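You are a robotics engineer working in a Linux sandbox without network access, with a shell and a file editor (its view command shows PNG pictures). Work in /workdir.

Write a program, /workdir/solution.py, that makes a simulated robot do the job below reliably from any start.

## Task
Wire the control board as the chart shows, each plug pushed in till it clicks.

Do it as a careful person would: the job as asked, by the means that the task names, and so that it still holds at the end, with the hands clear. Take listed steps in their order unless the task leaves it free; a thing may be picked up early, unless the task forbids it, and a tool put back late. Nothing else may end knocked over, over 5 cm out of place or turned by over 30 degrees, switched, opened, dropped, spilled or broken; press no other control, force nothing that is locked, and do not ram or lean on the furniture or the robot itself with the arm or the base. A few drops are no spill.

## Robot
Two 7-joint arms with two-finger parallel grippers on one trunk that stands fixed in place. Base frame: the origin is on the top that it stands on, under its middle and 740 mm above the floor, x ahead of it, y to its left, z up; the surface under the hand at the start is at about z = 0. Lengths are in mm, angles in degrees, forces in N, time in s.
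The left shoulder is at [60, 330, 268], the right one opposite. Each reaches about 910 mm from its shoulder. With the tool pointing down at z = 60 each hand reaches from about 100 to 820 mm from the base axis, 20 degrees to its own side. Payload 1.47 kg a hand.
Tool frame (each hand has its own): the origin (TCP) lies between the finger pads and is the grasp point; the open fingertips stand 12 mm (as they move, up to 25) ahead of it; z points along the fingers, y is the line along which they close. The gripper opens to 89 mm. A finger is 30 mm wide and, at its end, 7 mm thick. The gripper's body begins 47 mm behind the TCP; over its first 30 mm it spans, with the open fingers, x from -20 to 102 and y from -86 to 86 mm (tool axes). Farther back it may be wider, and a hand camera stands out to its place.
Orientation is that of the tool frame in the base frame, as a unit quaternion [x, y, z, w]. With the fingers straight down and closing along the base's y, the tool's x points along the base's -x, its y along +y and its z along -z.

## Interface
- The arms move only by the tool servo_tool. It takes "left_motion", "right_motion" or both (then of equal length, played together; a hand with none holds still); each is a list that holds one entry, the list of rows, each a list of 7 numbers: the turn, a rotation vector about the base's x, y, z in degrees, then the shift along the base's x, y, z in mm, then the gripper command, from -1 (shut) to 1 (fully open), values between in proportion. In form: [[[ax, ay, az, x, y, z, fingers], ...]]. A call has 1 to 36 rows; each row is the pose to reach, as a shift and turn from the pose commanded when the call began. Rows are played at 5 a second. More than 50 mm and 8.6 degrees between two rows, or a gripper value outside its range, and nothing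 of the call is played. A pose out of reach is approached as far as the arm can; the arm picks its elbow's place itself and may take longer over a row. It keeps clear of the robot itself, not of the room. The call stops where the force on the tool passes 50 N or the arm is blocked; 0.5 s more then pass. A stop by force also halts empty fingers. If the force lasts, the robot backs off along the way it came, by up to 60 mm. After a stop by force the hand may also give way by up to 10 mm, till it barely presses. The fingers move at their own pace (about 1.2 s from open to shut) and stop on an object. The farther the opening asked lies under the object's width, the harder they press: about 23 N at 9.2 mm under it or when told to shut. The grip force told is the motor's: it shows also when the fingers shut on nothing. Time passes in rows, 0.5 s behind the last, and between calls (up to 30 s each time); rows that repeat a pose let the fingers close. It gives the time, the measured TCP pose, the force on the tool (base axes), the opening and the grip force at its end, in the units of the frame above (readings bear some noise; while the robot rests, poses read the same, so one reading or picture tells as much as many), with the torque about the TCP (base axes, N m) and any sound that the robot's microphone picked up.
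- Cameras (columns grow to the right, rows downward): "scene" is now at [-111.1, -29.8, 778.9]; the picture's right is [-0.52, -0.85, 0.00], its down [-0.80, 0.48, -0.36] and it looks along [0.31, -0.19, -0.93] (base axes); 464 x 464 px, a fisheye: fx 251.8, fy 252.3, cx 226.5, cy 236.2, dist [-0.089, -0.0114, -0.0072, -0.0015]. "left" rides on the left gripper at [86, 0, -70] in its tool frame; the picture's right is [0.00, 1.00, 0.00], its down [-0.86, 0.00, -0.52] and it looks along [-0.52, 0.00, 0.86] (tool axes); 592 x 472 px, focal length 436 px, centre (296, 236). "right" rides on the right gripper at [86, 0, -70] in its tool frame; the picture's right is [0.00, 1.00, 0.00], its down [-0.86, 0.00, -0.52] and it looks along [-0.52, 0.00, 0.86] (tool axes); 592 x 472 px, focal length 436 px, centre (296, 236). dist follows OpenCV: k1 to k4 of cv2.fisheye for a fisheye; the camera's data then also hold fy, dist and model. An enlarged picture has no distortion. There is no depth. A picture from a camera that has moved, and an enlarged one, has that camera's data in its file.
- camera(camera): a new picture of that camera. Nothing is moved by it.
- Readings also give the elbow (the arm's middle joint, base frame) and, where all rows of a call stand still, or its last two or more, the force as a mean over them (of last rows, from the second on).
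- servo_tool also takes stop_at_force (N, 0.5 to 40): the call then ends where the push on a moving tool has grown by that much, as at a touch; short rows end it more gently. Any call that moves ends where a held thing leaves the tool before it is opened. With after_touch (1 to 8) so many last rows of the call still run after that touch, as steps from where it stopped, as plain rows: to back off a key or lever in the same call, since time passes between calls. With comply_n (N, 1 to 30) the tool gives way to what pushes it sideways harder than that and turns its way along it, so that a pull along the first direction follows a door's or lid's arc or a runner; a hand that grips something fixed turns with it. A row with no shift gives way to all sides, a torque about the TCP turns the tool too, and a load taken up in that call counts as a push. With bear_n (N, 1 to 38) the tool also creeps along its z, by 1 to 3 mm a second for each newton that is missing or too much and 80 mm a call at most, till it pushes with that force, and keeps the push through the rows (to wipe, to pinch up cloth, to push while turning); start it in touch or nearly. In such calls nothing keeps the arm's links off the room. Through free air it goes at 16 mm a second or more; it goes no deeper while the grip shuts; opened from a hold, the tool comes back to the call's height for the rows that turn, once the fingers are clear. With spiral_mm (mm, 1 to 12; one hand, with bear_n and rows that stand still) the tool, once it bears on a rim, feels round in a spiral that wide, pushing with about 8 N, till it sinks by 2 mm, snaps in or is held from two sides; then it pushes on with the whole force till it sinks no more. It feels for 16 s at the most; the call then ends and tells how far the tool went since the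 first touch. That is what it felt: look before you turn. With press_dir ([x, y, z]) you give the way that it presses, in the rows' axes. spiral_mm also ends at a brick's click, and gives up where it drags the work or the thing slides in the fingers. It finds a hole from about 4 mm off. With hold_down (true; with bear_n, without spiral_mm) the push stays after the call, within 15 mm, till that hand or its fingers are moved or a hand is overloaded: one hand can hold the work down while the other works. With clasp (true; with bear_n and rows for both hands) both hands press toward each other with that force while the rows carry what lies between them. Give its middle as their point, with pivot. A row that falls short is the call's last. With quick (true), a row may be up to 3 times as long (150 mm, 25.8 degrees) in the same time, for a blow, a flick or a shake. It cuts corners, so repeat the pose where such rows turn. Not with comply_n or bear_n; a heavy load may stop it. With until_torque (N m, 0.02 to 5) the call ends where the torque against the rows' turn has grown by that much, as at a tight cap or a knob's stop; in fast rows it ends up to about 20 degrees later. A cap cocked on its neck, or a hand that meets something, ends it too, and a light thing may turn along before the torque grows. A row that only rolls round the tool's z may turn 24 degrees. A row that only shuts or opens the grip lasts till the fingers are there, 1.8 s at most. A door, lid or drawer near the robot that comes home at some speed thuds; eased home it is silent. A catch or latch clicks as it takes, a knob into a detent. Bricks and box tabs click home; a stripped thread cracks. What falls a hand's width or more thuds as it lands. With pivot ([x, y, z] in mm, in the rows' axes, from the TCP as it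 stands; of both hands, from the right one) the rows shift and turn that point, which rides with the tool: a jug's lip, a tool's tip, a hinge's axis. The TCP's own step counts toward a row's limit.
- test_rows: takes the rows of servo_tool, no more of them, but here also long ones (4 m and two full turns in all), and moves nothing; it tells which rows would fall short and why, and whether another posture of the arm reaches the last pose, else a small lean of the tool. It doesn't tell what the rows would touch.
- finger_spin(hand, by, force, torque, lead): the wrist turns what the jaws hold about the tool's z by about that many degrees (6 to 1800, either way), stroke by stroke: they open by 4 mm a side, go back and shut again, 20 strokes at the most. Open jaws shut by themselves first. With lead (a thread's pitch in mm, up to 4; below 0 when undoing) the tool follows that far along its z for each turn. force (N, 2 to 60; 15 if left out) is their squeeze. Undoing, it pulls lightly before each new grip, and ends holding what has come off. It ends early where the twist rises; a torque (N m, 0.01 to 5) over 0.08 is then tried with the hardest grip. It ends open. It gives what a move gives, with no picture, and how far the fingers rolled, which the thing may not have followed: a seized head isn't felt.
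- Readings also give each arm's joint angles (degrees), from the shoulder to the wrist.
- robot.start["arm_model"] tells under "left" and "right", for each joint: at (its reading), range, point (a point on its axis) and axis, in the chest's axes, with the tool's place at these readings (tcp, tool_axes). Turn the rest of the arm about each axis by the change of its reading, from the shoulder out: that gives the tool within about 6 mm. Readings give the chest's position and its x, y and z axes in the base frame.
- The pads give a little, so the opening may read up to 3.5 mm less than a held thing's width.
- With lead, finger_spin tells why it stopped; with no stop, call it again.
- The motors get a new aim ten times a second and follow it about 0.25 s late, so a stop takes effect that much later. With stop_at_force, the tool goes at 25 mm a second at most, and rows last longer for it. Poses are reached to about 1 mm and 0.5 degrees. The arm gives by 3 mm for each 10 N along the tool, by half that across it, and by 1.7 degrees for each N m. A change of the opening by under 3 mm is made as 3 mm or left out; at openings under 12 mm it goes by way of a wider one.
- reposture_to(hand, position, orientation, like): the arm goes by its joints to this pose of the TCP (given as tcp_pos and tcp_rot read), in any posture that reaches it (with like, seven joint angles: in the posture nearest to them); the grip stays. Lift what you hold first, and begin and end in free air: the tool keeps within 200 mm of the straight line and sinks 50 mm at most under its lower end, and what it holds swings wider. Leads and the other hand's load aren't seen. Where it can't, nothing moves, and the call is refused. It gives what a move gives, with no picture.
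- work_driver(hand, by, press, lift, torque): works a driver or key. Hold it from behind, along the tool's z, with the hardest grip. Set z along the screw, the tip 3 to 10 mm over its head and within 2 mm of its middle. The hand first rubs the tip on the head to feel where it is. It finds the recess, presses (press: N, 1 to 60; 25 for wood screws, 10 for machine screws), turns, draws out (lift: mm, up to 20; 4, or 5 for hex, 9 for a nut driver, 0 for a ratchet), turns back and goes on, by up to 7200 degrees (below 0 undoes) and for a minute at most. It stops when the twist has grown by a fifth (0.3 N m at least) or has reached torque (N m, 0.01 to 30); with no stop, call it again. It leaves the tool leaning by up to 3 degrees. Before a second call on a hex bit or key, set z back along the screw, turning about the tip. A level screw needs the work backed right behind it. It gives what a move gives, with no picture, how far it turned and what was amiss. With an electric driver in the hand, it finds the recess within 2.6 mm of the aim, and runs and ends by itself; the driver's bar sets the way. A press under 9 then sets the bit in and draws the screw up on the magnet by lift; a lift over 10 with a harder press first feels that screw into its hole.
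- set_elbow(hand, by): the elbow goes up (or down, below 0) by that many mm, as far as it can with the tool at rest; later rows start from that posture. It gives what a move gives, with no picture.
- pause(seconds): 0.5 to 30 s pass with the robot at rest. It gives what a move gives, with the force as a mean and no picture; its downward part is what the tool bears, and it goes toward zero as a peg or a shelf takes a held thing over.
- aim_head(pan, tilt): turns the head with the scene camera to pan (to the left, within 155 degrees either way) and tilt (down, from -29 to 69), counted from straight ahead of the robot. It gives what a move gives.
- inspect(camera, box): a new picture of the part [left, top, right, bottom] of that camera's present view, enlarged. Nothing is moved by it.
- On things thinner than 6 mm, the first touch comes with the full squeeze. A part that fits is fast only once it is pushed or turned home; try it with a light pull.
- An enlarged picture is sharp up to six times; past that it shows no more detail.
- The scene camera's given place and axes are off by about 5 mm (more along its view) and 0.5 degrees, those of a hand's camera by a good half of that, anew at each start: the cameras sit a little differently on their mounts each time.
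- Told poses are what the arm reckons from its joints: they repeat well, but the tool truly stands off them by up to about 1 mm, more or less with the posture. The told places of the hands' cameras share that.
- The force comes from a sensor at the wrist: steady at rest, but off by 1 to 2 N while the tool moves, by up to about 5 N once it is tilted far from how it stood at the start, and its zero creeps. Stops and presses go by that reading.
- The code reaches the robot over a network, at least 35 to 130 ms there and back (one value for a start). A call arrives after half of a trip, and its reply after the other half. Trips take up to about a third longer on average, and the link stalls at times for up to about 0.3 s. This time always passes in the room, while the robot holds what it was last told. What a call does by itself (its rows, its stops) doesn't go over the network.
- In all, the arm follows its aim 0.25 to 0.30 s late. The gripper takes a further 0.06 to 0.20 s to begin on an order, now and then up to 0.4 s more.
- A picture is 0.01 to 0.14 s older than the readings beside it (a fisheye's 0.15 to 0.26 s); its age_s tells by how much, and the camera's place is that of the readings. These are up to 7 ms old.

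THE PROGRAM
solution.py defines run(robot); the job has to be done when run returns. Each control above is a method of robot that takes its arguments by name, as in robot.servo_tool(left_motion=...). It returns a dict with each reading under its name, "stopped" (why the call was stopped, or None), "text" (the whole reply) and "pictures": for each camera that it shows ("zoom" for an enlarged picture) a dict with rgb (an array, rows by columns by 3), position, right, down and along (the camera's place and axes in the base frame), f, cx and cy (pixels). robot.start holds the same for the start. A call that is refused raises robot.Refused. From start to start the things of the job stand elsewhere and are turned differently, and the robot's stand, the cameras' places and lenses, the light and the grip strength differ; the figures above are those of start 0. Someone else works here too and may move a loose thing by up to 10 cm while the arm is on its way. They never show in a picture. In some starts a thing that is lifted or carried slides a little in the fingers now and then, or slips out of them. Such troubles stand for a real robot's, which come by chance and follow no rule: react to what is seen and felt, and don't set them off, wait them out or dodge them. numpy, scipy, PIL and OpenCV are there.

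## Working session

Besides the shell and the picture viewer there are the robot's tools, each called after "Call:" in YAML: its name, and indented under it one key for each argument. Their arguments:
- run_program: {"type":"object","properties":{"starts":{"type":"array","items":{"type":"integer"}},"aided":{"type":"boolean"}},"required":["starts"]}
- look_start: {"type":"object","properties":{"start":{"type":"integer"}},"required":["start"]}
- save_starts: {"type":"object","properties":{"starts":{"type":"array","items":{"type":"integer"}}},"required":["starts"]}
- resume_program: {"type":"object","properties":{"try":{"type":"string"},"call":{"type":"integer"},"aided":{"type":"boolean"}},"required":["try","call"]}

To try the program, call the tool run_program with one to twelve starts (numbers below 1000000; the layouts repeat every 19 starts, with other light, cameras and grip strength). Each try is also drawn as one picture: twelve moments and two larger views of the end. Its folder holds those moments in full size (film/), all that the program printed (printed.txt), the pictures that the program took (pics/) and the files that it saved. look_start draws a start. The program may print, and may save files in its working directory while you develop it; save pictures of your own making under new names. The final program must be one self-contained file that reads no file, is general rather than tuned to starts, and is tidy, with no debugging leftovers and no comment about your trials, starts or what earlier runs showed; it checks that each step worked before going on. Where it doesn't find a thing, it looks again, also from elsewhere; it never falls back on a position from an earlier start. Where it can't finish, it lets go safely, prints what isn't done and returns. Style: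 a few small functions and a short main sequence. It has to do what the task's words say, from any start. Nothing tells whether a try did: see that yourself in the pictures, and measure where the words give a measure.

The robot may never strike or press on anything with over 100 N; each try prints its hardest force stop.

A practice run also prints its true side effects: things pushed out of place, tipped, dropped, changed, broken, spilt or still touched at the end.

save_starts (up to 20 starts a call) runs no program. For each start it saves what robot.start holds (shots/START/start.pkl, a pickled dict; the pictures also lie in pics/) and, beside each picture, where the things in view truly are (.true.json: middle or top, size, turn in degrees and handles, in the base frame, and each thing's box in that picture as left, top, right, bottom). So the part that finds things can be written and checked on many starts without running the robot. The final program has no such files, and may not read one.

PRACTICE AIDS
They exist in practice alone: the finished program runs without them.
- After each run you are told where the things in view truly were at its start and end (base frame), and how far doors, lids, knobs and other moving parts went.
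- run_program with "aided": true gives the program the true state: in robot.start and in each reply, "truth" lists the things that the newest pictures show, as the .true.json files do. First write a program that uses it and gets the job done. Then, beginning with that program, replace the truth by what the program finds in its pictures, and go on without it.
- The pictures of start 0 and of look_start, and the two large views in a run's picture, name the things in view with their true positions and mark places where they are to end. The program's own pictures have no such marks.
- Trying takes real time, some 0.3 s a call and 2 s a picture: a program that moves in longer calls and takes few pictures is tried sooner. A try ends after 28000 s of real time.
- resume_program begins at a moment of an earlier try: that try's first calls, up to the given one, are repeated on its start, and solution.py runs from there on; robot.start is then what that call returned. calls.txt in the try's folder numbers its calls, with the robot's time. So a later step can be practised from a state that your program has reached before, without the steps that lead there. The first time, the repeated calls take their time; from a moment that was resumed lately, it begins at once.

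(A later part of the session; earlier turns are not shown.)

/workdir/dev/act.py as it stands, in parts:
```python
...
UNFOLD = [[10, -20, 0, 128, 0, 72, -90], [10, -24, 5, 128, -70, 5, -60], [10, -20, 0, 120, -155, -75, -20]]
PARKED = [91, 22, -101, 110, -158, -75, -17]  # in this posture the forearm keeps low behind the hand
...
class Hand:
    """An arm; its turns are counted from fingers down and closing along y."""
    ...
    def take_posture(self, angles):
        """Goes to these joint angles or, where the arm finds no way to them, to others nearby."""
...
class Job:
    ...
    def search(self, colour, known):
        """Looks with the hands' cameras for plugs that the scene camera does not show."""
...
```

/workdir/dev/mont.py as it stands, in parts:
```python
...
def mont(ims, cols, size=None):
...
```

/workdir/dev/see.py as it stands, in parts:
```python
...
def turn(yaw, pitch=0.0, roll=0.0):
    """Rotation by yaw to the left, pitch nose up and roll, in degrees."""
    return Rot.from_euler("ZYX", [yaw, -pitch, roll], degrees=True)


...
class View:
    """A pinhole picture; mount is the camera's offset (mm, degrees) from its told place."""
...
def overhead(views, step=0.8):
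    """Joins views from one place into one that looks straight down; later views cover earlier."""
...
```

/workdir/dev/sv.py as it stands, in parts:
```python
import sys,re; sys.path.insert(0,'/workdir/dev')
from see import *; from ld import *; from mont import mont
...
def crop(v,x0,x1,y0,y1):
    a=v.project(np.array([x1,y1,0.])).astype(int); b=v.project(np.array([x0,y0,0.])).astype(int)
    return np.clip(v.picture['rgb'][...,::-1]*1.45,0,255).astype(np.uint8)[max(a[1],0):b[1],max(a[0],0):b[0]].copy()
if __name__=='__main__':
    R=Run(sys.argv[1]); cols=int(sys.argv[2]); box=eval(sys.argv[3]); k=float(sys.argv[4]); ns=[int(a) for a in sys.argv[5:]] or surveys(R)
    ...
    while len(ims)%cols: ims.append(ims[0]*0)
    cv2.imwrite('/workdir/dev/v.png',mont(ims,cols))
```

Call:
run_program:
  starts: [57,58,59,60,61,62,63,64,65,66,67,68]

```text
start 57: the program ran to its end; ended at 1281 s after 868 calls; force stops 0; side effects: none; picture: runs/022_start57/film.png
truly, at the start (base frame, mm): blue network lead middle [211.0, 183.0, 4.0]; orange lamp lead middle [214.0, 129.0, 4.0]; yellow bus lead middle [221.0, 45.0, 3.0]; yellow bus lead middle [195.0, -40.0, 3.0]; yellow bus lead middle [289.0, -88.0, 3.0]; yellow bus plug middle [347.0, -18.0, 6.0], turned -84.0 degrees; yellow bus plug middle [351.0, -60.0, 6.0], turned -84.0 degrees; yellow bus lead middle [241.0, -206.0, 3.0]; yellow bus plug middle [329.0, -189.0, 6.0], turned -93.0 degrees; yellow bus plug middle [327.0, -231.0, 6.0], turned -93.0 degrees; yellow bus lead middle [265.0, -291.0, 3.0]; yellow bus plug middle [355.0, -292.0, 6.0], turned -104.0 degrees; yellow bus plug middle [344.0, -333.0, 6.0], turned -104.0 degrees; wiring chart middle [611.0, -147.0, 133.0],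 turned -91.0 degrees; red roller middle [295.0, -468.0, 18.0], turned -90.0 degrees; red roller middle [247.0, -468.0, 18.0], turned -90.0 degrees
truly, at the end (base frame, mm): blue network lead middle [304.0, 179.0, 19.0]; blue network plug middle [390.0, 132.0, 27.0], turned -90.0 degrees; orange lamp lead middle [310.0, 126.0, 16.0]; orange lamp plug middle [389.0, 181.0, 27.0], turned -89.0 degrees; orange lamp plug middle [389.0, 95.0, 27.0], turned -90.0 degrees; yellow bus lead middle [302.0, 37.0, 15.0]; yellow bus plug middle [388.0, 58.0, 27.0], turned -90.0 degrees; yellow bus plug middle [388.0, 16.0, 27.0], turned -90.0 degrees; yellow bus lead middle [317.0, -114.0, 16.0]; yellow bus plug middle [388.0, -165.0, 28.0], turned -91.0 degrees; yellow bus plug middle [388.0, -57.0, 27.0], turned -89.0 degrees; yellow bus lead middle [313.0, -97.0, 19.0]; yellow bus plug middle [388.0, -20.0, 27.0], turned -90.0 degrees; yellow bus plug middle [388.0, -130.0, 27.0], turned -90.0 degrees; yellow bus lead middle [304.0, -147.0, 15.0]; yellow bus plug middle [388.0, -93.0, 27.0], turned -90.0 degrees
Looking again: the fingers met something
Looking again: the plug sits askew in the fingers
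The board is wired.

start 58: the program ran to its end; ended at 1369 s after 939 calls; force stops 0; side effects: none; picture: runs/022_start58/film.png
truly, at the start (base frame, mm): blue network lead middle [253.0, 290.0, 3.0]; blue network plug middle [336.0, 330.0, 6.0], turned -78.0 degrees; blue network plug middle [345.0, 289.0, 6.0], turned -78.0 degrees; orange lamp lead middle [171.0, 131.0, 3.0]; yellow bus lead middle [261.0, 121.0, 5.0]; yellow bus plug middle [346.0, 146.0, 6.0], turned -85.0 degrees; yellow bus plug middle [349.0, 104.0, 6.0], turned -85.0 degrees; yellow bus lead middle [263.0, -10.0, 3.0]; yellow bus plug middle [346.0, 22.0, 6.0], turned -80.0 degrees; yellow bus plug middle [353.0, -19.0, 6.0], turned -80.0 degrees; yellow bus lead middle [190.0, -84.0, 3.0]; yellow bus lead middle [238.0, -163.0, 3.0]; yellow bus lead middle [214.0, -238.0, 3.0]; white middle plate middle [420.0, -470.0, 15.0], turned -80.0 degrees; red roller middle [295.0, -418.0, 18.0], turned -90.0 degrees; wiring chart middle [609.0, 83.0, 133.0], turned -92.0 degrees
truly, at the end (base frame, mm): blue network lead middle [303.0, 235.0, 16.0]; blue network plug middle [390.0, 182.0, 27.0], turned -90.0 degrees; orange lamp lead middle [303.0, 189.0, 15.0]; orange lamp plug middle [389.0, 231.0, 27.0], turned -90.0 degrees; orange lamp plug middle [389.0, 145.0, 27.0], turned -90.0 degrees; yellow bus lead middle [303.0, 95.0, 15.0]; yellow bus plug middle [388.0, 108.0, 27.0], turned -90.0 degrees; yellow bus plug middle [388.0, 66.0, 27.0], turned -90.0 degrees; yellow bus lead middle [303.0, -24.0, 18.0]; yellow bus plug middle [388.0, 30.0, 27.0], turned -90.0 degrees; yellow bus plug middle [388.0, -80.0, 27.0], turned -90.0 degrees; yellow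 bus lead middle [304.0, -61.0, 14.0]; yellow bus plug middle [388.0, -7.0, 27.0], turned -90.0 degrees; yellow bus plug middle [388.0, -116.0, 27.0], turned -90.0 degrees; yellow bus lead middle [304.0, -97.0, 16.0]; yellow bus plug middle [388.0, -43.0, 27.0], turned -90.0 degrees
Looking again: a cable drew tight
The board is wired.

start 59: the program ran to its end; ended at 1236 s after 892 calls; force stops 0; side effects: none; picture: runs/022_start59/film.png
truly, at the start (base frame, mm): blue network lead middle [289.0, 364.0, 3.0]; orange lamp lead middle [248.0, 288.0, 3.0]; yellow bus lead middle [231.0, 173.0, 3.0]; yellow bus lead middle [315.0, 120.0, 3.0]; yellow bus plug middle [403.0, 115.0, 6.0], turned -84.0 degrees; yellow bus lead middle [317.0, 19.0, 3.0]; yellow bus plug middle [403.0, 44.0, 6.0], turned -87.0 degrees; yellow bus plug middle [405.0, 2.0, 6.0], turned -87.0 degrees; yellow bus lead middle [276.0, -69.0, 3.0]; yellow bus lead middle [212.0, -169.0, 3.0]; wiring chart middle [664.0, 137.0, 133.0], turned -87.0 degrees; white middle plate middle [470.0, -370.0, 15.0], turned -80.0 degrees; left roller board middle [320.0, -365.0, 5.0], turned -90.0 degrees
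truly, at the end (base frame, mm): blue network lead middle [353.0, 335.0, 16.0]; blue network plug middle [440.0, 390.0, 27.0], turned -90.0 degrees; blue network plug middle [440.0, 282.0, 27.0], turned -90.0 degrees; orange lamp lead middle [353.0, 288.0, 14.0]; orange lamp plug middle [439.0, 331.0, 27.0], turned -90.0 degrees; orange lamp plug middle [439.0, 245.0, 27.0], turned -90.0 degrees; yellow bus lead middle [359.0, 161.0, 16.0]; yellow bus plug middle [438.0, 208.0, 27.0], turned -90.0 degrees; yellow bus plug middle [438.0, 166.0, 27.0], turned -90.0 degrees; yellow bus lead middle [354.0, 79.0, 18.0]; yellow bus plug middle [438.0, 130.0, 27.0], turned -90.0 degrees; yellow bus plug middle [438.0, 20.0, 27.0], turned -90.0 degrees; yellow bus lead middle [354.0, 39.0, 14.0]; yellow bus plug middle [438.0, 93.0, 27.0], turned -90.0 degrees; yellow bus plug middle [438.0, -16.0, 27.0], turned -90.0 degrees; yellow bus lead middle [354.0, 2.0, 16.0]
The board is wired.

start 60: the program ran to its end; ended at 1128 s after 790 calls; force stops 0; side effects: none; picture: runs/022_start60/film.png
truly, at the start (base frame, mm): blue network lead middle [309.0, 198.0, 3.0]; blue network plug middle [397.0, 223.0, 6.0], turned -88.0 degrees; blue network plug middle [399.0, 181.0, 6.0], turned -88.0 degrees; orange lamp lead middle [248.0, 127.0, 3.0]; yellow bus lead middle [252.0, 37.0, 3.0]; yellow bus plug middle [340.0, 57.0, 6.0], turned -91.0 degrees; yellow bus plug middle [339.0, 15.0, 6.0], turned -91.0 degrees; yellow bus lead middle [268.0, -38.0, 3.0]; yellow bus plug middle [356.0, -22.0, 6.0], turned -93.0 degrees; yellow bus plug middle [354.0, -64.0, 6.0], turned -93.0 degrees; yellow bus lead middle [303.0, -123.0, 3.0]; yellow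 bus plug middle [392.0, -107.0, 6.0], turned -94.0 degrees; yellow bus plug middle [389.0, -149.0, 6.0], turned -93.0 degrees; yellow bus lead middle [233.0, -157.0, 4.0]; yellow bus plug middle [318.0, -130.0, 7.0], turned -86.0 degrees; yellow bus plug middle [322.0, -174.0, 6.0], turned -87.0 degrees
truly, at the end (base frame, mm): blue network lead middle [353.0, 186.0, 16.0]; blue network plug middle [440.0, 240.0, 27.0], turned -90.0 degrees; blue network plug middle [440.0, 132.0, 27.0], turned -90.0 degrees; orange lamp lead middle [352.0, 138.0, 15.0]; orange lamp plug middle [439.0, 181.0, 27.0], turned -90.0 degrees; orange lamp plug middle [439.0, 95.0, 27.0], turned -90.0 degrees; yellow bus lead middle [352.0, 37.0, 15.0]; yellow bus plug middle [438.0, 58.0, 27.0], turned -90.0 degrees; yellow bus plug middle [438.0, 16.0, 27.0], turned -90.0 degrees; yellow bus lead middle [353.0, -75.0, 18.0]; yellow bus plug middle [438.0, -20.0, 27.0], turned -90.0 degrees; yellow bus plug middle [438.0, -130.0, 27.0], turned -90.0 degrees; yellow bus lead middle [354.0, -111.0, 14.0]; yellow bus plug middle [438.0, -57.0, 27.0], turned -90.0 degrees; yellow bus plug middle [438.0, -166.0, 27.0], turned -90.0 degrees; yellow bus lead middle [354.0, -147.0, 16.0]
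The board is wired.

start 61: the program ran to its end; ended at 1253 s after 828 calls; force stops 0; side effects: none; picture: runs/022_start61/film.png
truly, at the start (base frame, mm): blue network lead middle [294.0, 358.0, 3.0]; blue network plug middle [383.0, 381.0, 6.0], turned -89.0 degrees; blue network plug middle [384.0, 339.0, 6.0], turned -89.0 degrees; orange lamp lead middle [308.0, 230.0, 4.0]; orange lamp plug middle [399.0, 243.0, 6.0], turned -94.0 degrees; orange lamp plug middle [392.0, 213.0, 6.0], turned -87.0 degrees; yellow bus lead middle [281.0, 175.0, 5.0]; yellow bus plug middle [368.0, 163.0, 6.0], turned -112.0 degrees; yellow bus plug middle [356.0, 123.0, 6.0], turned -111.0 degrees; yellow bus lead middle [285.0, 13.0, 3.0]; yellow bus plug middle [352.0, 72.0, 6.0], turned -58.0 degrees; yellow bus plug middle [374.0, 36.0, 6.0], turned -58.0 degrees; yellow bus lead middle [276.0, -29.0, 9.0]; yellow bus plug middle [355.0, -8.0, 6.0], turned -82.0 degrees; yellow bus plug middle [361.0, -50.0, 6.0], turned -82.0 degrees; yellow bus lead middle [206.0, -56.0, 4.0]
truly, at the end (base frame, mm): blue network lead middle [353.0, 286.0, 17.0]; blue network plug middle [440.0, 232.0, 27.0], turned -90.0 degrees; orange lamp lead middle [354.0, 227.0, 16.0]; orange lamp plug middle [439.0, 195.0, 27.0], turned -90.0 degrees; yellow bus lead middle [354.0, 152.0, 18.0]; yellow bus plug middle [438.0, 158.0, 27.0], turned -91.0 degrees; yellow bus plug middle [438.0, 116.0, 27.0], turned -90.0 degrees; yellow bus lead middle [354.0, 28.0, 17.0]; yellow bus plug middle [438.0, 80.0, 27.0], turned -90.0 degrees; yellow bus plug middle [438.0, -30.0, 27.0], turned -90.0 degrees; yellow bus lead middle [357.0, -7.0, 19.0]; yellow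 bus plug middle [438.0, 43.0, 27.0], turned -89.0 degrees; yellow bus plug middle [438.0, -65.0, 27.0], turned -91.0 degrees; yellow bus lead middle [354.0, -47.0, 15.0]; yellow bus plug middle [438.0, 7.0, 27.0], turned -90.0 degrees; yellow bus plug middle [438.0, -103.0, 27.0], turned -90.0 degrees
The board is wired.

start 62: the program ran to its end; ended at 1081 s after 751 calls; force stops 0; side effects: none; picture: runs/022_start62/film.png
truly, at the start (base frame, mm): blue network lead middle [299.0, 275.0, 3.0]; blue network plug middle [391.0, 280.0, 6.0], turned -100.0 degrees; blue network plug middle [383.0, 239.0, 6.0], turned -100.0 degrees; orange lamp lead middle [263.0, 157.0, 3.0]; orange lamp plug middle [353.0, 153.0, 6.0], turned -106.0 degrees; orange lamp plug middle [341.0, 112.0, 6.0], turned -106.0 degrees; yellow bus lead middle [262.0, 25.0, 3.0]; yellow bus plug middle [342.0, 66.0, 6.0], turned -76.0 degrees; yellow bus plug middle [352.0, 26.0, 6.0], turned -76.0 degrees; yellow bus lead middle [307.0, -45.0, 5.0]; yellow bus plug middle [394.0, -13.0, 6.0], turned -82.0 degrees; yellow bus plug middle [393.0, -56.0, 6.0], turned -83.0 degrees; yellow bus lead middle [247.0, -93.0, 4.0]; yellow bus plug middle [333.0, -105.0, 7.0], turned -117.0 degrees; yellow bus plug middle [322.0, -146.0, 6.0], turned -110.0 degrees; yellow bus lead middle [319.0, -186.0, 3.0]
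truly, at the end (base frame, mm): blue network lead middle [353.0, 186.0, 17.0]; blue network plug middle [440.0, 132.0, 27.0], turned -90.0 degrees; orange lamp lead middle [353.0, 138.0, 15.0]; orange lamp plug middle [439.0, 181.0, 27.0], turned -90.0 degrees; orange lamp plug middle [439.0, 95.0, 27.0], turned -90.0 degrees; yellow bus lead middle [352.0, 37.0, 15.0]; yellow bus plug middle [438.0, 58.0, 27.0], turned -90.0 degrees; yellow bus plug middle [438.0, 16.0, 27.0], turned -90.0 degrees; yellow bus lead middle [354.0, -80.0, 20.0]; yellow bus plug middle [438.0, -20.0, 27.0], turned -90.0 degrees; yellow bus plug middle [438.0, -130.0, 27.0], turned -90.0 degrees; yellow bus lead middle [364.0, -126.0, 16.0]; yellow bus plug middle [438.0, -57.0, 27.0], turned -89.0 degrees; yellow bus plug middle [438.0, -166.0, 27.0], turned -90.0 degrees; yellow bus lead middle [356.0, -159.0, 15.0]; yellow bus plug middle [438.0, -93.0, 27.0], turned -90.0 degrees
The board is wired.

start 63: the program ran to its end; ended at 1026 s after 729 calls; force stops 0; side effects: none; picture: runs/022_start63/film.png
truly, at the start (base frame, mm): blue network lead middle [244.0, 276.0, 3.0]; blue network plug middle [330.0, 246.0, 6.0], turned -122.0 degrees; blue network plug middle [308.0, 211.0, 6.0], turned -122.0 degrees; orange lamp lead middle [209.0, 155.0, 3.0]; yellow bus lead middle [233.0, -19.0, 4.0]; yellow bus lead middle [245.0, -50.0, 4.0]; yellow bus lead middle [212.0, -116.0, 3.0]; yellow bus lead middle [209.0, -228.0, 3.0]; yellow bus lead middle [250.0, -330.0, 3.0]; wiring chart middle [621.0, -51.0, 133.0], turned -92.0 degrees; white middle plate middle [420.0, -520.0, 15.0], turned -80.0 degrees; left roller board middle [270.0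, -515.0, 5.0], turned -90.0 degrees
truly, at the end (base frame, mm): blue network lead middle [303.0, 186.0, 16.0]; blue network plug middle [390.0, 132.0, 27.0], turned -90.0 degrees; orange lamp lead middle [302.0, 138.0, 15.0]; orange lamp plug middle [389.0, 181.0, 27.0], turned -90.0 degrees; orange lamp plug middle [389.0, 95.0, 27.0], turned -90.0 degrees; yellow bus lead middle [307.0, 14.0, 20.0]; yellow bus plug middle [388.0, 58.0, 27.0], turned -90.0 degrees; yellow bus plug middle [388.0, 16.0, 27.0], turned -90.0 degrees; yellow bus lead middle [304.0, -69.0, 17.0]; yellow bus plug middle [388.0, -20.0, 27.0], turned -90.0 degrees; yellow bus plug middle [388.0, -130.0, 27.0], turned -90.0 degrees; yellow bus lead middle [304.0, -112.0, 14.0]; yellow bus plug middle [388.0, -57.0, 27.0], turned -90.0 degrees; yellow bus plug middle [388.0, -166.0, 27.0], turned -90.0 degrees; yellow bus lead middle [304.0, -148.0, 16.0]; yellow bus plug middle [388.0, -93.0, 27.0], turned -89.0 degrees
The board is wired.

start 64: the program ran to its end; ended at 1455 s after 1058 calls; force stops 0; side effects: none; picture: runs/022_start64/film.png
truly, at the start (base frame, mm): blue network lead middle [236.0, 402.0, 3.0]; blue network plug middle [327.0, 398.0, 6.0], turned -106.0 degrees; blue network plug middle [316.0, 357.0, 6.0], turned -106.0 degrees; orange lamp lead middle [224.0, 226.0, 3.0]; orange lamp plug middle [299.0, 282.0, 6.0], turned -63.0 degrees; orange lamp plug middle [302.0, 255.0, 6.0], turned -54.0 degrees; yellow bus lead middle [310.0, 176.0, 4.0]; yellow bus plug middle [393.0, 207.0, 6.0], turned -83.0 degrees; yellow bus plug middle [401.0, 166.0, 6.0], turned -83.0 degrees; yellow bus lead middle [252.0, 133.0, 3.0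]; yellow bus plug middle [342.0, 126.0, 6.0], turned -106.0 degrees; yellow bus plug middle [328.0, 87.0, 6.0], turned -108.0 degrees; yellow bus lead middle [310.0, 36.0, 3.0]; yellow bus plug middle [399.0, 42.0, 6.0], turned -100.0 degrees; yellow bus plug middle [392.0, 0.0, 6.0], turned -100.0 degrees; yellow bus lead middle [246.0, -36.0, 3.0]
truly, at the end (base frame, mm): blue network lead middle [353.0, 336.0, 16.0]; blue network plug middle [440.0, 390.0, 27.0], turned -90.0 degrees; blue network plug middle [440.0, 282.0, 27.0], turned -90.0 degrees; orange lamp lead middle [353.0, 288.0, 14.0]; orange lamp plug middle [439.0, 331.0, 27.0], turned -90.0 degrees; orange lamp plug middle [439.0, 245.0, 27.0], turned -90.0 degrees; yellow bus lead middle [352.0, 187.0, 14.0]; yellow bus plug middle [438.0, 208.0, 27.0], turned -90.0 degrees; yellow bus plug middle [438.0, 166.0, 27.0], turned -90.0 degrees; yellow bus lead middle [353.0, 74.0, 18.0]; yellow bus plug middle [438.0, 130.0, 27.0], turned -90.0 degrees; yellow bus plug middle [438.0, 20.0, 27.0], turned -90.0 degrees; yellow bus lead middle [354.0, 38.0, 14.0]; yellow bus plug middle [438.0, 93.0, 27.0], turned -89.0 degrees; yellow bus plug middle [438.0, -16.0, 27.0], turned -90.0 degrees; yellow bus lead middle [354.0, 2.0, 16.0]
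The board is wired.

start 65: the program ran to its end; ended at 1131 s after 779 calls; force stops 0; side effects: none; picture: runs/022_start65/film.png
truly, at the start (base frame, mm): blue network lead middle [207.0, 234.0, 3.0]; blue network plug middle [277.0, 295.0, 6.0], turned -61.0 degrees; orange lamp lead middle [188.0, 171.0, 4.0]; yellow bus lead middle [247.0, 111.0, 3.0]; yellow bus plug middle [333.0, 136.0, 6.0], turned -88.0 degrees; yellow bus plug middle [335.0, 94.0, 6.0], turned -88.0 degrees; yellow bus lead middle [230.0, 10.0, 3.0]; yellow bus plug middle [318.0, 28.0, 6.0], turned -92.0 degrees; yellow bus plug middle [317.0, -14.0, 6.0], turned -92.0 degrees; yellow bus lead middle [236.0, -93.0, 3.0]; yellow bus plug middle [314.0, -49.0, 6.0], turned -74.0 degrees; yellow bus plug middle [325.0, -90.0, 6.0], turned -74.0 degrees; yellow bus lead middle [178.0, -180.0, 3.0]; yellow bus lead middle [209.0, -314.0, 3.0]; yellow bus plug middle [296.0, -292.0, 6.0], turned -62.0 degrees; wiring chart middle [615.0, 39.0, 133.0], turned -93.0 degrees
truly, at the end (base frame, mm): blue network lead middle [303.0, 235.0, 16.0]; blue network plug middle [390.0, 182.0, 27.0], turned -90.0 degrees; orange lamp lead middle [304.0, 176.0, 15.0]; orange lamp plug middle [389.0, 231.0, 27.0], turned -90.0 degrees; orange lamp plug middle [389.0, 145.0, 27.0], turned -90.0 degrees; yellow bus lead middle [304.0, 102.0, 18.0]; yellow bus plug middle [388.0, 108.0, 27.0], turned -90.0 degrees; yellow bus plug middle [388.0, 66.0, 27.0], turned -90.0 degrees; yellow bus lead middle [303.0, -26.0, 18.0]; yellow bus plug middle [388.0, 30.0, 27.0], turned -90.0 degrees; yellow bus plug middle [388.0, -80.0, 27.0], turned -90.0 degrees; yellow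 bus lead middle [304.0, -61.0, 14.0]; yellow bus plug middle [388.0, -7.0, 27.0], turned -90.0 degrees; yellow bus plug middle [388.0, -116.0, 27.0], turned -90.0 degrees; yellow bus lead middle [304.0, -97.0, 16.0]; yellow bus plug middle [388.0, -43.0, 27.0], turned -90.0 degrees
The board is wired.

start 66: the program ran to its end; ended at 1159 s after 798 calls; force stops 0; side effects: none; picture: runs/022_start66/film.png
truly, at the start (base frame, mm): blue network lead middle [211.0, 334.0, 3.0]; orange lamp lead middle [266.0, 189.0, 3.0]; orange lamp plug middle [356.0, 195.0, 6.0], turned -100.0 degrees; orange lamp plug middle [349.0, 154.0, 6.0], turned -100.0 degrees; yellow bus lead middle [194.0, 100.0, 3.0]; yellow bus lead middle [226.0, 2.0, 3.0]; yellow bus lead middle [195.0, -87.0, 3.0]; yellow bus lead middle [266.0, -133.0, 3.0]; yellow bus plug middle [355.0, -111.0, 6.0], turned -96.0 degrees; yellow bus plug middle [351.0, -152.0, 6.0], turned -96.0 degrees; yellow bus lead middle [253.0, -217.0, 3.0]; yellow bus plug middle [341.0, -200.0, 6.0], turned -92.0 degrees; yellow bus plug middle [339.0, -242.0, 6.0], turned -92.0 degrees; wiring chart middle [611.0, 6.0, 133.0], turned -87.0 degrees; white middle plate middle [420.0, -470.0, 15.0], turned -80.0 degrees; red roller middle [247.0, -418.0, 18.0], turned -90.0 degrees
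truly, at the end (base frame, mm): blue network lead middle [303.0, 236.0, 16.0]; blue network plug middle [390.0, 182.0, 27.0], turned -90.0 degrees; orange lamp lead middle [302.0, 188.0, 15.0]; orange lamp plug middle [389.0, 231.0, 27.0], turned -90.0 degrees; orange lamp plug middle [389.0, 145.0, 27.0], turned -90.0 degrees; yellow bus lead middle [302.0, 87.0, 15.0]; yellow bus plug middle [388.0, 108.0, 27.0], turned -90.0 degrees; yellow bus plug middle [388.0, 66.0, 27.0], turned -90.0 degrees; yellow bus lead middle [303.0, -26.0, 18.0]; yellow bus plug middle [388.0, 30.0, 27.0], turned -90.0 degrees; yellow bus plug middle [388.0, -80.0, 27.0], turned -90.0 degrees; yellow bus lead middle [304.0, -61.0, 15.0]; yellow bus plug middle [388.0, -7.0, 27.0], turned -90.0 degrees; yellow bus plug middle [388.0, -116.0, 27.0], turned -90.0 degrees; yellow bus lead middle [304.0, -103.0, 16.0]; yellow bus plug middle [388.0, -43.0, 27.0], turned -90.0 degrees
The board is wired.

start 67: the program ran to its end; ended at 1274 s after 865 calls; force stops 0; side effects: none; picture: runs/022_start67/film.png
truly, at the start (base frame, mm): blue network lead middle [302.0, 292.0, 3.0]; blue network plug middle [390.0, 266.0, 6.0], turned -119.0 degrees; blue network plug middle [369.0, 230.0, 6.0], turned -119.0 degrees; orange lamp lead middle [297.0, 128.0, 3.0]; orange lamp plug middle [383.0, 158.0, 6.0], turned -84.0 degrees; orange lamp plug middle [387.0, 116.0, 6.0], turned -84.0 degrees; yellow bus lead middle [258.0, 66.0, 3.0]; yellow bus lead middle [315.0, 0.0, 3.0]; yellow bus plug middle [405.0, 4.0, 6.0], turned -101.0 degrees; yellow bus plug middle [397.0, -37.0, 6.0], turned -101.0 degrees; yellow bus lead middle [228.0, -71.0, 3.0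]; yellow bus plug middle [315.0, -47.0, 6.0], turned -88.0 degrees; yellow bus plug middle [316.0, -89.0, 6.0], turned -88.0 degrees; yellow bus lead middle [227.0, -234.0, 4.0]; yellow bus plug middle [316.0, -221.0, 7.0], turned -68.0 degrees; yellow bus lead middle [311.0, -229.0, 3.0]
truly, at the end (base frame, mm): blue network lead middle [353.0, 186.0, 16.0]; blue network plug middle [440.0, 240.0, 27.0], turned -90.0 degrees; blue network plug middle [440.0, 132.0, 27.0], turned -90.0 degrees; orange lamp lead middle [353.0, 138.0, 14.0]; orange lamp plug middle [439.0, 181.0, 27.0], turned -90.0 degrees; orange lamp plug middle [439.0, 95.0, 27.0], turned -90.0 degrees; yellow bus lead middle [352.0, 37.0, 15.0]; yellow bus plug middle [438.0, 58.0, 27.0], turned -90.0 degrees; yellow bus plug middle [438.0, 16.0, 27.0], turned -90.0 degrees; yellow bus lead middle [353.0, -75.0, 18.0]; yellow bus plug middle [438.0, -20.0, 27.0], turned -90.0 degrees; yellow bus plug middle [438.0, -130.0, 27.0], turned -90.0 degrees; yellow bus lead middle [354.0, -111.0, 14.0]; yellow bus plug middle [438.0, -57.0, 27.0], turned -90.0 degrees; yellow bus plug middle [438.0, -166.0, 27.0], turned -91.0 degrees; yellow bus lead middle [355.0, -158.0, 17.0]
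The board is wired.

start 68: the program ran to its end; ended at 1946 s after 1227 calls; force stops 0; side effects: none; picture: runs/022_start68/film.png
truly, at the start (base frame, mm): blue network lead middle [258.0, 236.0, 3.0]; blue network plug middle [331.0, 289.0, 6.0], turned -67.0 degrees; blue network plug middle [349.0, 251.0, 6.0], turned -67.0 degrees; orange lamp lead middle [281.0, 159.0, 3.0]; orange lamp plug middle [367.0, 191.0, 6.0], turned -84.0 degrees; orange lamp plug middle [369.0, 148.0, 6.0], turned -84.0 degrees; yellow bus lead middle [228.0, 26.0, 3.0]; yellow bus plug middle [313.0, 55.0, 6.0], turned -84.0 degrees; yellow bus plug middle [318.0, 13.0, 6.0], turned -85.0 degrees; yellow bus lead middle [304.0, 69.0, 3.0]; yellow bus plug middle [394.0, 62.0, 6.0], turned -108.0 degrees; yellow bus plug middle [380.0, 22.0, 6.0], turned -108.0 degrees; yellow bus lead middle [278.0, -57.0, 3.0]; yellow bus plug middle [365.0, -38.0, 6.0], turned -91.0 degrees; yellow bus plug middle [365.0, -80.0, 6.0], turned -91.0 degrees; yellow bus lead middle [233.0, -168.0, 3.0]
truly, at the end (base frame, mm): blue network lead middle [265.0, 325.0, 3.0]; orange lamp lead middle [284.0, 228.0, 3.0]; orange lamp plug middle [372.0, 254.0, 6.0], turned -85.0 degrees; orange lamp plug middle [372.0, 214.0, 6.0], turned -86.0 degrees; yellow bus lead middle [353.0, -22.0, 26.0]; yellow bus plug middle [438.0, 30.0, 28.0], turned -90.0 degrees; yellow bus plug middle [438.0, -80.0, 27.0], turned -90.0 degrees; yellow bus lead middle [170.0, 337.0, 4.0]; yellow bus plug middle [230.0, 280.0, 7.0], turned 173.0 degrees; yellow bus plug middle [129.0, 234.0, 6.0], turned -180.0 degrees; yellow bus lead middle [354.0, -62.0, 14.0]; yellow bus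 plug middle [438.0, -7.0, 27.0], turned -89.0 degrees; yellow bus plug middle [438.0, -116.0, 27.0], turned -90.0 degrees; yellow bus lead middle [354.0, -98.0, 16.0]; yellow bus plug middle [438.0, -43.0, 27.0], turned -90.0 degrees; yellow bus plug middle [438.0, -152.0, 27.0], turned -91.0 degrees
Looking again: out of reach
Looking again: out of reach
Looking again: out of reach
Looking again: out of reach
Looking again: out of reach
Looking again: out of reach
Looking again: out of reach
Looking again: out of reach
Looking again: the fingers met something
Looking again: out of reach
Looking again: the fingers met something
Looking again: out of reach
Looking again: the fingers did not shut on it
Looking again: out of reach
Looking again: the fingers met something
Looking again: out of reach
Looking again: the fingers met something
Looking again: out of reach
Looking again: out of reach
Looking again: out of reach
Looking again: out of reach
Looking again: out of reach
Looking again: out of reach
Looking again: out of reach
Looking again: out of reach
Looking again: out of reach
Looking again: out of reach
Looking again: out of reach
Looking again: out of reach
Looking again: out of reach
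Looking again: out of reach
Looking again: out of reach
Looking again: out of reach
Looking again: out of reach
Looking again: out of reach
Looking again: out of reach
Looking again: out of reach
Looking again: out of reach
Looking again: the fingers met something
Looking again: out of reach
Looking again: out of reach
Looking again: out of reach
Looking again: out of reach
Looking again: out of reach
Looking again: out of reach
Looking again: out of reach
Looking again: the fingers met something
Looking again: out of reach
Looking again: out of reach
Looking again: out of reach
Looking again: out of reach
Looking again: out of reach
Looking again: out of reach
Looking again: out of reach
Looking again: out of reach
Looking again: out of reach
Looking again: out of reach
Looking again: out of reach
Looking again: out of reach
Looking again: out of reach
Not wired: RADIO NET to CONTROLLER NET
Not wired: LAMP IN to CONTROLLER LAMP
Not wired: CONTROLLER BUS to DRIVER 1 IN
```

```bash
cd /workdir; cat dev/ld.py; cat > dev/sv2.py <<'E'
# overhead montage for runs without a log
import sys,glob,re; sys.path.insert(0,'/workdir/dev')
from sv import *
import json
def pic(d,n):
    f=glob.glob(f'{d}/pics/{n:03d}_zoom.png')[0]; j=json.load(open(f[:-4]+'.json'))
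    p={k:np.array(v) if isinstance(v,list) else v for k,v in j.items()}; p['rgb']=cv2.imread(f)[...,::-1]; return p
def scenes(d): return sorted(int(re.search(r'(\d+)_scene',f).group(1)) for f in glob.glob(d+'/pics/*_scene.png'))[2:]
if __name__=='__main__':
    d=sys.argv[1]; cols=int(sys.argv[2]); box=eval(sys.argv[3]); k=float(sys.argv[4]); ns=eval('scenes(d)'+sys.argv[5])
    ims=[]
    for n in ns:
        im=crop(overhead([View(pic(d,m)) for m in range(n+1,n+5)]),*box); im=cv2.resize(im,None,fx=k,fy=k,interpolation=cv2.INTER_AREA if k<1 else cv2.INTER_CUBIC); cv2.putText(im,str(n+4),(3,im.shape[0]-6),0,.5,(0,0,255),1); ims.append(im)
    while len(ims)%cols: ims.append(ims[0]*0)
    cv2.imwrite('/workdir/dev/v.png',mont(ims,cols))
E
cat runs/022_start68/pics/014_zoom.json | head -c 400; python3 dev/sv2.py runs/022_start68 5 "(40,470,-380,480)" 0.36 "[:25]"
```

```text
import glob,json,pickle,cv2,numpy as np
class Run:
    def __init__(s,d):
        s.d=d if d.startswith('/') or d.startswith('runs') else 'runs/'+d
        s.rec,s.truth,s.start=pickle.load(open(s.d+'/rec.pkl','rb'))
        fs=[f for f in sorted(glob.glob(s.d+'/pics/*.png'),key=lambda f:int(f.split('/')[-1].split('_')[0])) if not f.split('/')[-1].startswith('000_')]
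        ns=[r[0] for r in s.rec if r[1] in('camera','inspect')]
        s.file=dict(zip(ns,fs[len(fs)-len(ns):])); s.call={r[0]:r for r in s.rec}
    def pic(s,n):
        f=s.file[n]; j=json.load(open(f[:-4]+'.json'))
        j={k:np.array(v) if isinstance(v,list) else v for k,v in j.items()}; j['rgb']=cv2.imread(f)[...,::-1].copy(); return j
    def reading(s,n):
        while 'left_tcp_pos' not in s.call[n][3]: n-=1
        return s.call[n][3]
def draw(im,pts,col,closed=False,k=1):
    cv2.polylines(im,[np.round((np.asarray(pts)*k+(k-1)/2)*16).astype(np.int32)],closed,col,1,cv2.LINE_AA,4)
{"position": [-94.1, 0.1, 786.0], "right": [0.0011, -1.0, 0.0], "down": [-0.8836, -0.001, -0.4682], "along": [0.4682, 0.0005, -0.8836], "f": 321.0, "cx": 245.5, "cy": 201.5, "age_s": 0.207}
```

View /workdir/dev/v.png

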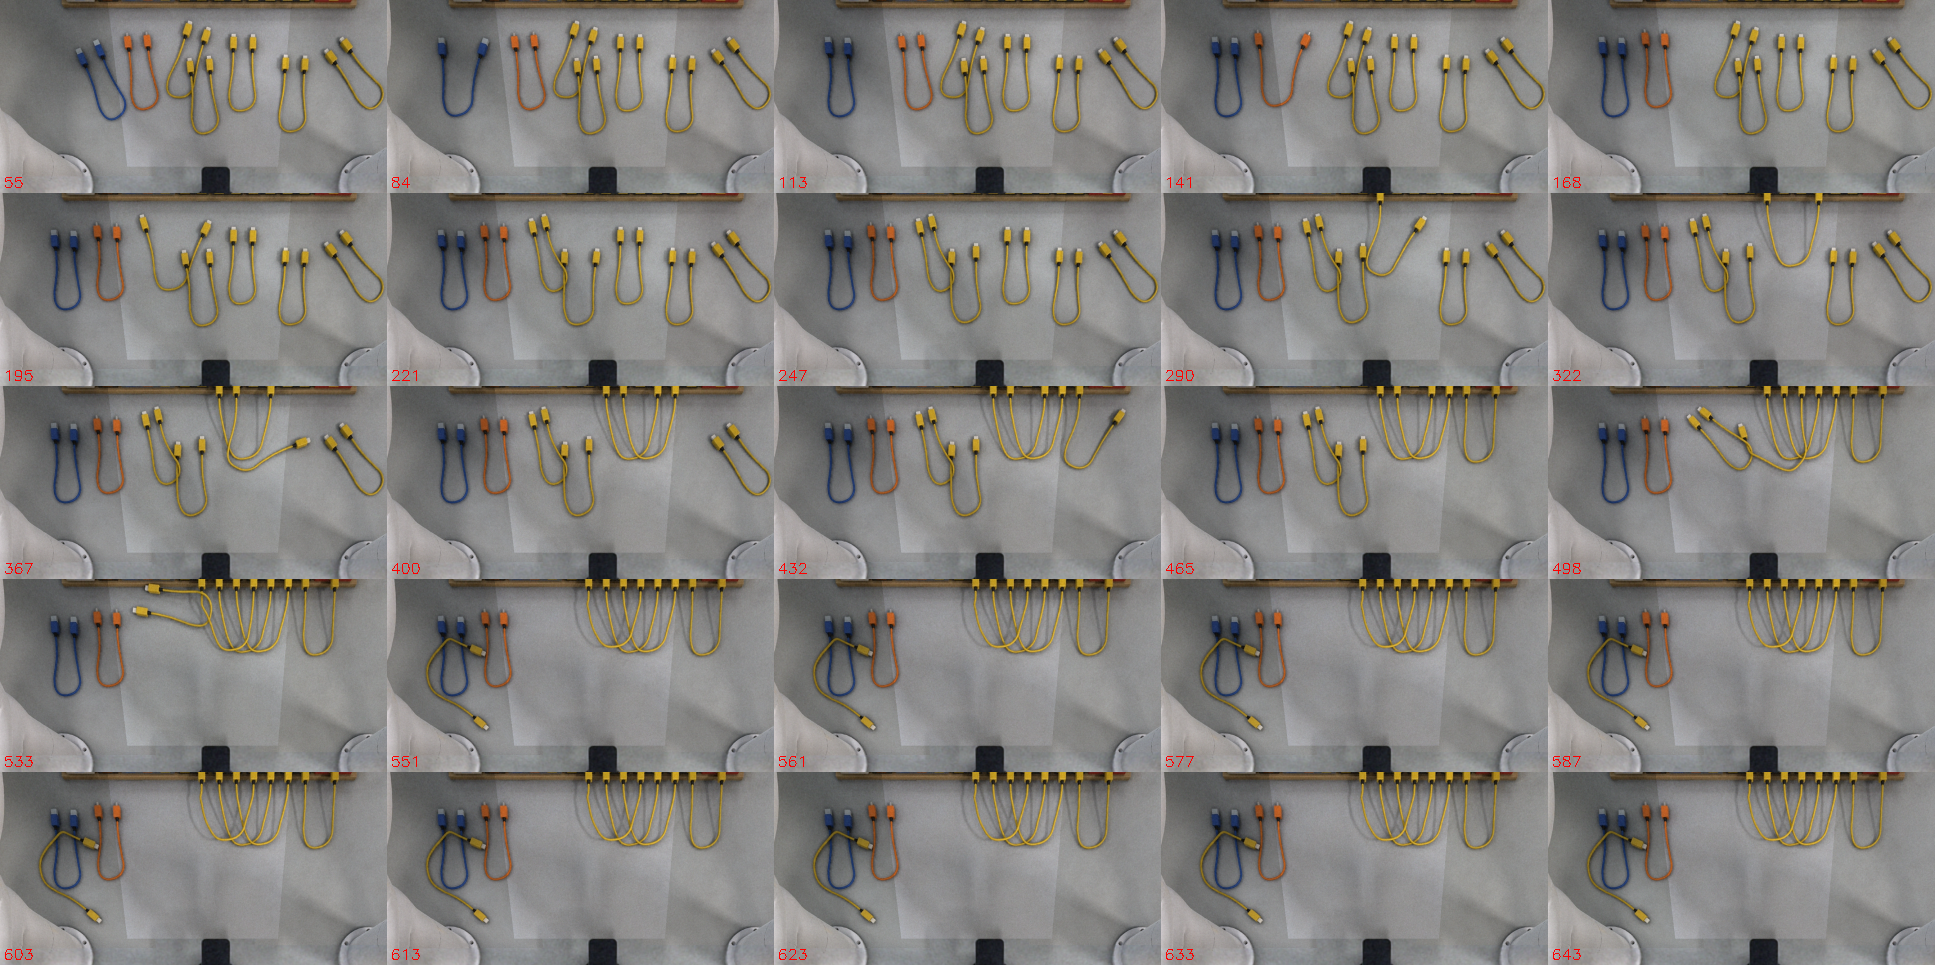

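```bash
cd /workdir; cp solution.py dev/final_022.py; sed -n '533,552p' runs/022_start68/calls.txt; cat dev/calls.py; cat > solution.py <<'E'
import sys
sys.path.insert(0,'/workdir/dev')
def run(robot):
    import shim,act
    act.ROUNDS=24
    shim.go(robot,act)
E
```

```text
533 812.1 s inspect
534 812.2 s inspect
535 821.4 s servo_tool
536 822.4 s servo_tool
537 824.9 s servo_tool
538 828.7 s servo_tool
539 829.9 s reposture_to
540 830.0 s camera
541 830.0 s inspect
542 830.1 s inspect
543 830.2 s inspect
544 830.2 s inspect
545 839.9 s servo_tool
546 841.4 s servo_tool
547 841.4 s inspect
548 842.5 s servo_tool
549 842.5 s inspect
550 844.5 s servo_tool
551 844.6 s inspect
552 846.1 s servo_tool
import sys; sys.path.insert(0,'/workdir/dev')
from ld import *
R=Run(sys.argv[1])
for n in range(int(sys.argv[2]),int(sys.argv[3])+1):
    c=R.call[n]; h='left' if 'left_motion' in c[2] or c[2].get('hand')=='left' else 'right'; r=c[3]
    if h+'_tcp_pos' in r: print(n,c[1][:5],h[0],np.round(c[2].get(h+'_motion',[[[0]]])[0][-1],1).tolist(),len(c[2].get(h+'_motion',[[]])[0]),r[h+'_tcp_pos'],r[h+'_contact_force'],r[h+'_finger_gap'],r['clock'],r.get('heard') or '',(r.get('stopped') or '')[:14])
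    else: print(n,c[1],R.file.get(n,'').split('/')[-1])
```

Call:
run_program:
  starts: [68]

```text
start 68: the program ran to its end; ended at 1016 s after 686 calls; force stops 0; side effects: none; picture: runs/023_start68/film.png
truly, at the start (base frame, mm): blue network lead middle [258.0, 236.0, 3.0]; blue network plug middle [331.0, 289.0, 6.0], turned -67.0 degrees; blue network plug middle [349.0, 251.0, 6.0], turned -67.0 degrees; orange lamp lead middle [281.0, 159.0, 3.0]; orange lamp plug middle [367.0, 191.0, 6.0], turned -84.0 degrees; orange lamp plug middle [369.0, 148.0, 6.0], turned -84.0 degrees; yellow bus lead middle [228.0, 26.0, 3.0]; yellow bus plug middle [313.0, 55.0, 6.0], turned -84.0 degrees; yellow bus plug middle [318.0, 13.0, 6.0], turned -85.0 degrees; yellow bus lead middle [304.0, 69.0, 3.0]; yellow bus plug middle [394.0, 62.0, 6.0], turned -108.0 degrees; yellow bus plug middle [380.0, 22.0, 6.0], turned -108.0 degrees; yellow bus lead middle [278.0, -57.0, 3.0]; yellow bus plug middle [365.0, -38.0, 6.0], turned -91.0 degrees; yellow bus plug middle [365.0, -80.0, 6.0], turned -91.0 degrees; yellow bus lead middle [233.0, -168.0, 3.0]
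truly, at the end (base frame, mm): blue network lead middle [265.0, 323.0, 3.0]; orange lamp lead middle [285.0, 234.0, 3.0]; orange lamp plug middle [374.0, 256.0, 6.0], turned -86.0 degrees; orange lamp plug middle [371.0, 216.0, 6.0], turned -89.0 degrees; yellow bus lead middle [353.0, -25.0, 18.0]; yellow bus plug middle [438.0, 30.0, 27.0], turned -90.0 degrees; yellow bus plug middle [438.0, -80.0, 27.0], turned -90.0 degrees; yellow bus lead middle [357.0, 64.0, 19.0]; yellow bus plug middle [364.0, 150.0, 7.0], turned -172.0 degrees; yellow bus plug middle [417.0, 79.0, 9.0], turned 72.0 degrees; yellow bus lead middle [354.0, -61.0, 14.0]; yellow bus plug middle [438.0, -7.0, 27.0], turned -89.0 degrees; yellow bus plug middle [438.0, -115.0, 27.0], turned -91.0 degrees; yellow bus lead middle [353.0, -99.0, 16.0]; yellow bus plug middle [437.0, -44.0, 27.0], turned -88.0 degrees; yellow bus plug middle [438.0, -153.0, 27.0], turned -90.0 degrees
 686 unwired [(0, 2), (1, 3), (4, 5)]
real 718 cpu 103
```

```bash
cd /workdir; sed -n '/^ 46[0-9] survey/,$p' runs/023_start68/log.txt | grep -v "options\|survey\|held\|push" | cut -c1-230 | sed 's/the force on the tool changed.*//; s/(3[0-9]*,3[0-9]*,-*[0-9]*)-(3[0-9]*,3[0-9]*,-*[0-9]*)\/[0-9]* //'; python3 dev/sv.py runs/023_start68 5 "(200,470,-60,330)" 0.75 $(grep survey runs/023_start68/log.txt | awk '{print $1}' | sed -n '16,25p')
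```

```text
(no output)
```

View /workdir/dev/v.png

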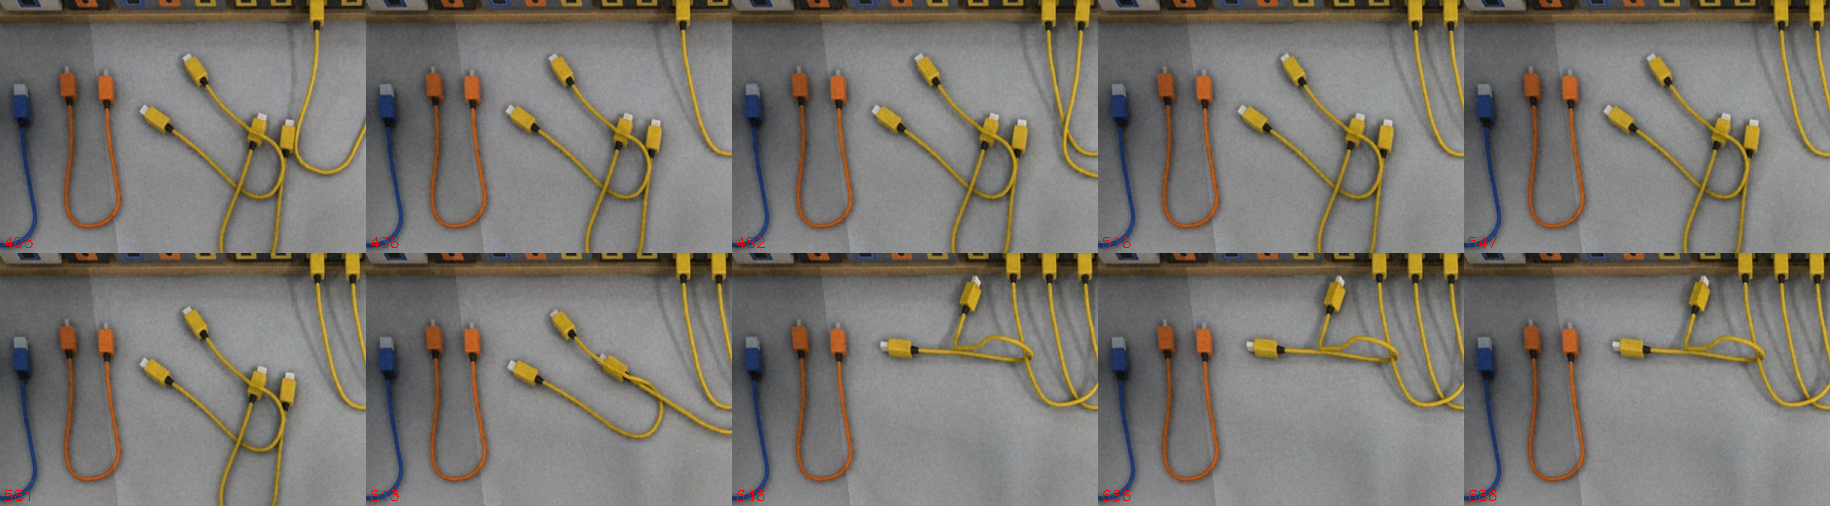

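```bash
cd /workdir; cat > dev/reach.py <<'E'
from act import *
import pickle
def run(robot):
    h=Hand(robot,'left')
    for a in UNFOLD+[PARKED]: h.take_posture(a)
    out={}
    for x,y,yaw in product((90,130,170,210,250,300),(130,230,330,430),(-150,-120,-90,-45,0,45,90,120,150)):
        rows=[]
        r0=(h.aim_rot.inv()).as_rotvec(degrees=True)
        for f,z in ((0.5,215),(1,150),(1,90),(1,26)):
            rows.append([*(turn(yaw*f)*h.aim_rot.inv()).as_rotvec(degrees=True).tolist(),*((np.array([x,y,0])-h.aim)*[f,f,0]+[0,0,z-h.aim[2]]).tolist(),0])
        out[x,y,yaw]=robot.test_rows(left_motion=[rows])['text']
    pickle.dump(out,open('reach.pkl','wb'))
E
cat > solution.py <<'E'
import sys
sys.path.insert(0,'/workdir/dev')
def run(robot):
    import reach
    reach.run(robot)
E
grep -n "" runs/023_start68/log.txt | tail -22 | cut -c1-220
```

```text
194: 646 JOB yellow[419.7, 76.1, 6.0, -20.6, 0.0, -0.0]/1.00 -> 5 None cost 0.0 back 7
195: 653   close yellow[419.7, 76.1, 6.0, -20.6, 0.0, -0.0]/1.00 1.0 yellow[417.6, 75.9, 8.7, -21.1, 1.3, -16.4]/0.75
196: 655   down [411.2  78.4  28.7] [-0.1 -0.2  0.2]
197: 657   shut [411.2  78.5  28.8] [-0.1 -0.1  0.2] 12.2
198:Looking again: the fingers did not shut on it
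199: 657 SETBACK the fingers did not shut on it
200: 666 survey
201: 666   seen (350,305,2)-(352,346,4)/4 (370,215,2)-(373,256,4)/4 6-9/5 7-10/7 8-11/6 12-13/7 (419,78,-18)-(365,150,83)/30 [] 14
202: 666   options {}
203: 666 JOB yellow[419.9, 78.3, 6.0, -18.5, 0.0, -0.0]/1.00 -> 5 None cost 5.5 back 7
204: 673   close yellow[419.9, 78.3, 6.0, -18.5, 0.0, -0.0]/1.00 1.0 yellow[417.4, 77.7, 9.0, -19.6, 0.9, -15.5]/0.73
205: 675   down [411.4  79.8  28.8] [-0.2  0.1  0.1]
206: 677   shut [411.5  79.7  29. ] [0.1 0.1 1. ] 12.2
207:Looking again: the fingers did not shut on it
208: 677 SETBACK the fingers did not shut on it
209: 686 survey
210: 686   seen (352,346,3)-(350,305,2)/3 (370,216,2)-(373,256,3)/4 6-9/6 7-10/7 8-11/6 12-13/7 (419,79,-18)-(365,150,84)/30 [] 14
211:Not wired: RADIO NET to CONTROLLER NET
212:Not wired: LAMP IN to CONTROLLER LAMP
213:Not wired: CONTROLLER BUS to DRIVER 1 IN
214: 686 unwired [(0, 2), (1, 3), (4, 5)]
215:real 718 cpu 103
```

Call:
run_program:
  starts: [68]

```text
start 68: the program ran to its end; ended at 24 s after 220 calls; force stops 0; side effects: none; picture: runs/024_start68/film.png
truly, at the start (base frame, mm): blue network lead middle [258.0, 236.0, 3.0]; blue network plug middle [331.0, 289.0, 6.0], turned -67.0 degrees; blue network plug middle [349.0, 251.0, 6.0], turned -67.0 degrees; orange lamp lead middle [281.0, 159.0, 3.0]; orange lamp plug middle [367.0, 191.0, 6.0], turned -84.0 degrees; orange lamp plug middle [369.0, 148.0, 6.0], turned -84.0 degrees; yellow bus lead middle [228.0, 26.0, 3.0]; yellow bus plug middle [313.0, 55.0, 6.0], turned -84.0 degrees; yellow bus plug middle [318.0, 13.0, 6.0], turned -85.0 degrees; yellow bus lead middle [304.0, 69.0, 3.0]; yellow bus plug middle [394.0,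 62.0, 6.0], turned -108.0 degrees; yellow bus plug middle [380.0, 22.0, 6.0], turned -108.0 degrees; yellow bus lead middle [278.0, -57.0, 3.0]; yellow bus plug middle [365.0, -38.0, 6.0], turned -91.0 degrees; yellow bus plug middle [365.0, -80.0, 6.0], turned -91.0 degrees; yellow bus lead middle [233.0, -168.0, 3.0]
truly, at the end (base frame, mm): blue network lead middle [258.0, 236.0, 3.0]; blue network plug middle [331.0, 289.0, 6.0], turned -67.0 degrees; blue network plug middle [349.0, 251.0, 6.0], turned -67.0 degrees; orange lamp lead middle [281.0, 159.0, 3.0]; orange lamp plug middle [367.0, 191.0, 6.0], turned -84.0 degrees; orange lamp plug middle [369.0, 148.0, 6.0], turned -84.0 degrees; yellow bus lead middle [228.0, 26.0, 3.0]; yellow bus plug middle [313.0, 55.0, 6.0], turned -84.0 degrees; yellow bus plug middle [318.0, 13.0, 6.0], turned -85.0 degrees; yellow bus lead middle [304.0, 69.0, 3.0]; yellow bus plug middle [394.0, 62.0, 6.0], turned -108.0 degrees; yellow bus plug middle [380.0, 22.0, 6.0], turned -108.0 degrees; yellow bus lead middle [278.0, -57.0, 3.0]; yellow bus plug middle [365.0, -38.0, 6.0], turned -91.0 degrees; yellow bus plug middle [365.0, -80.0, 6.0], turned -91.0 degrees; yellow bus lead middle [233.0, -168.0, 3.0]
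```

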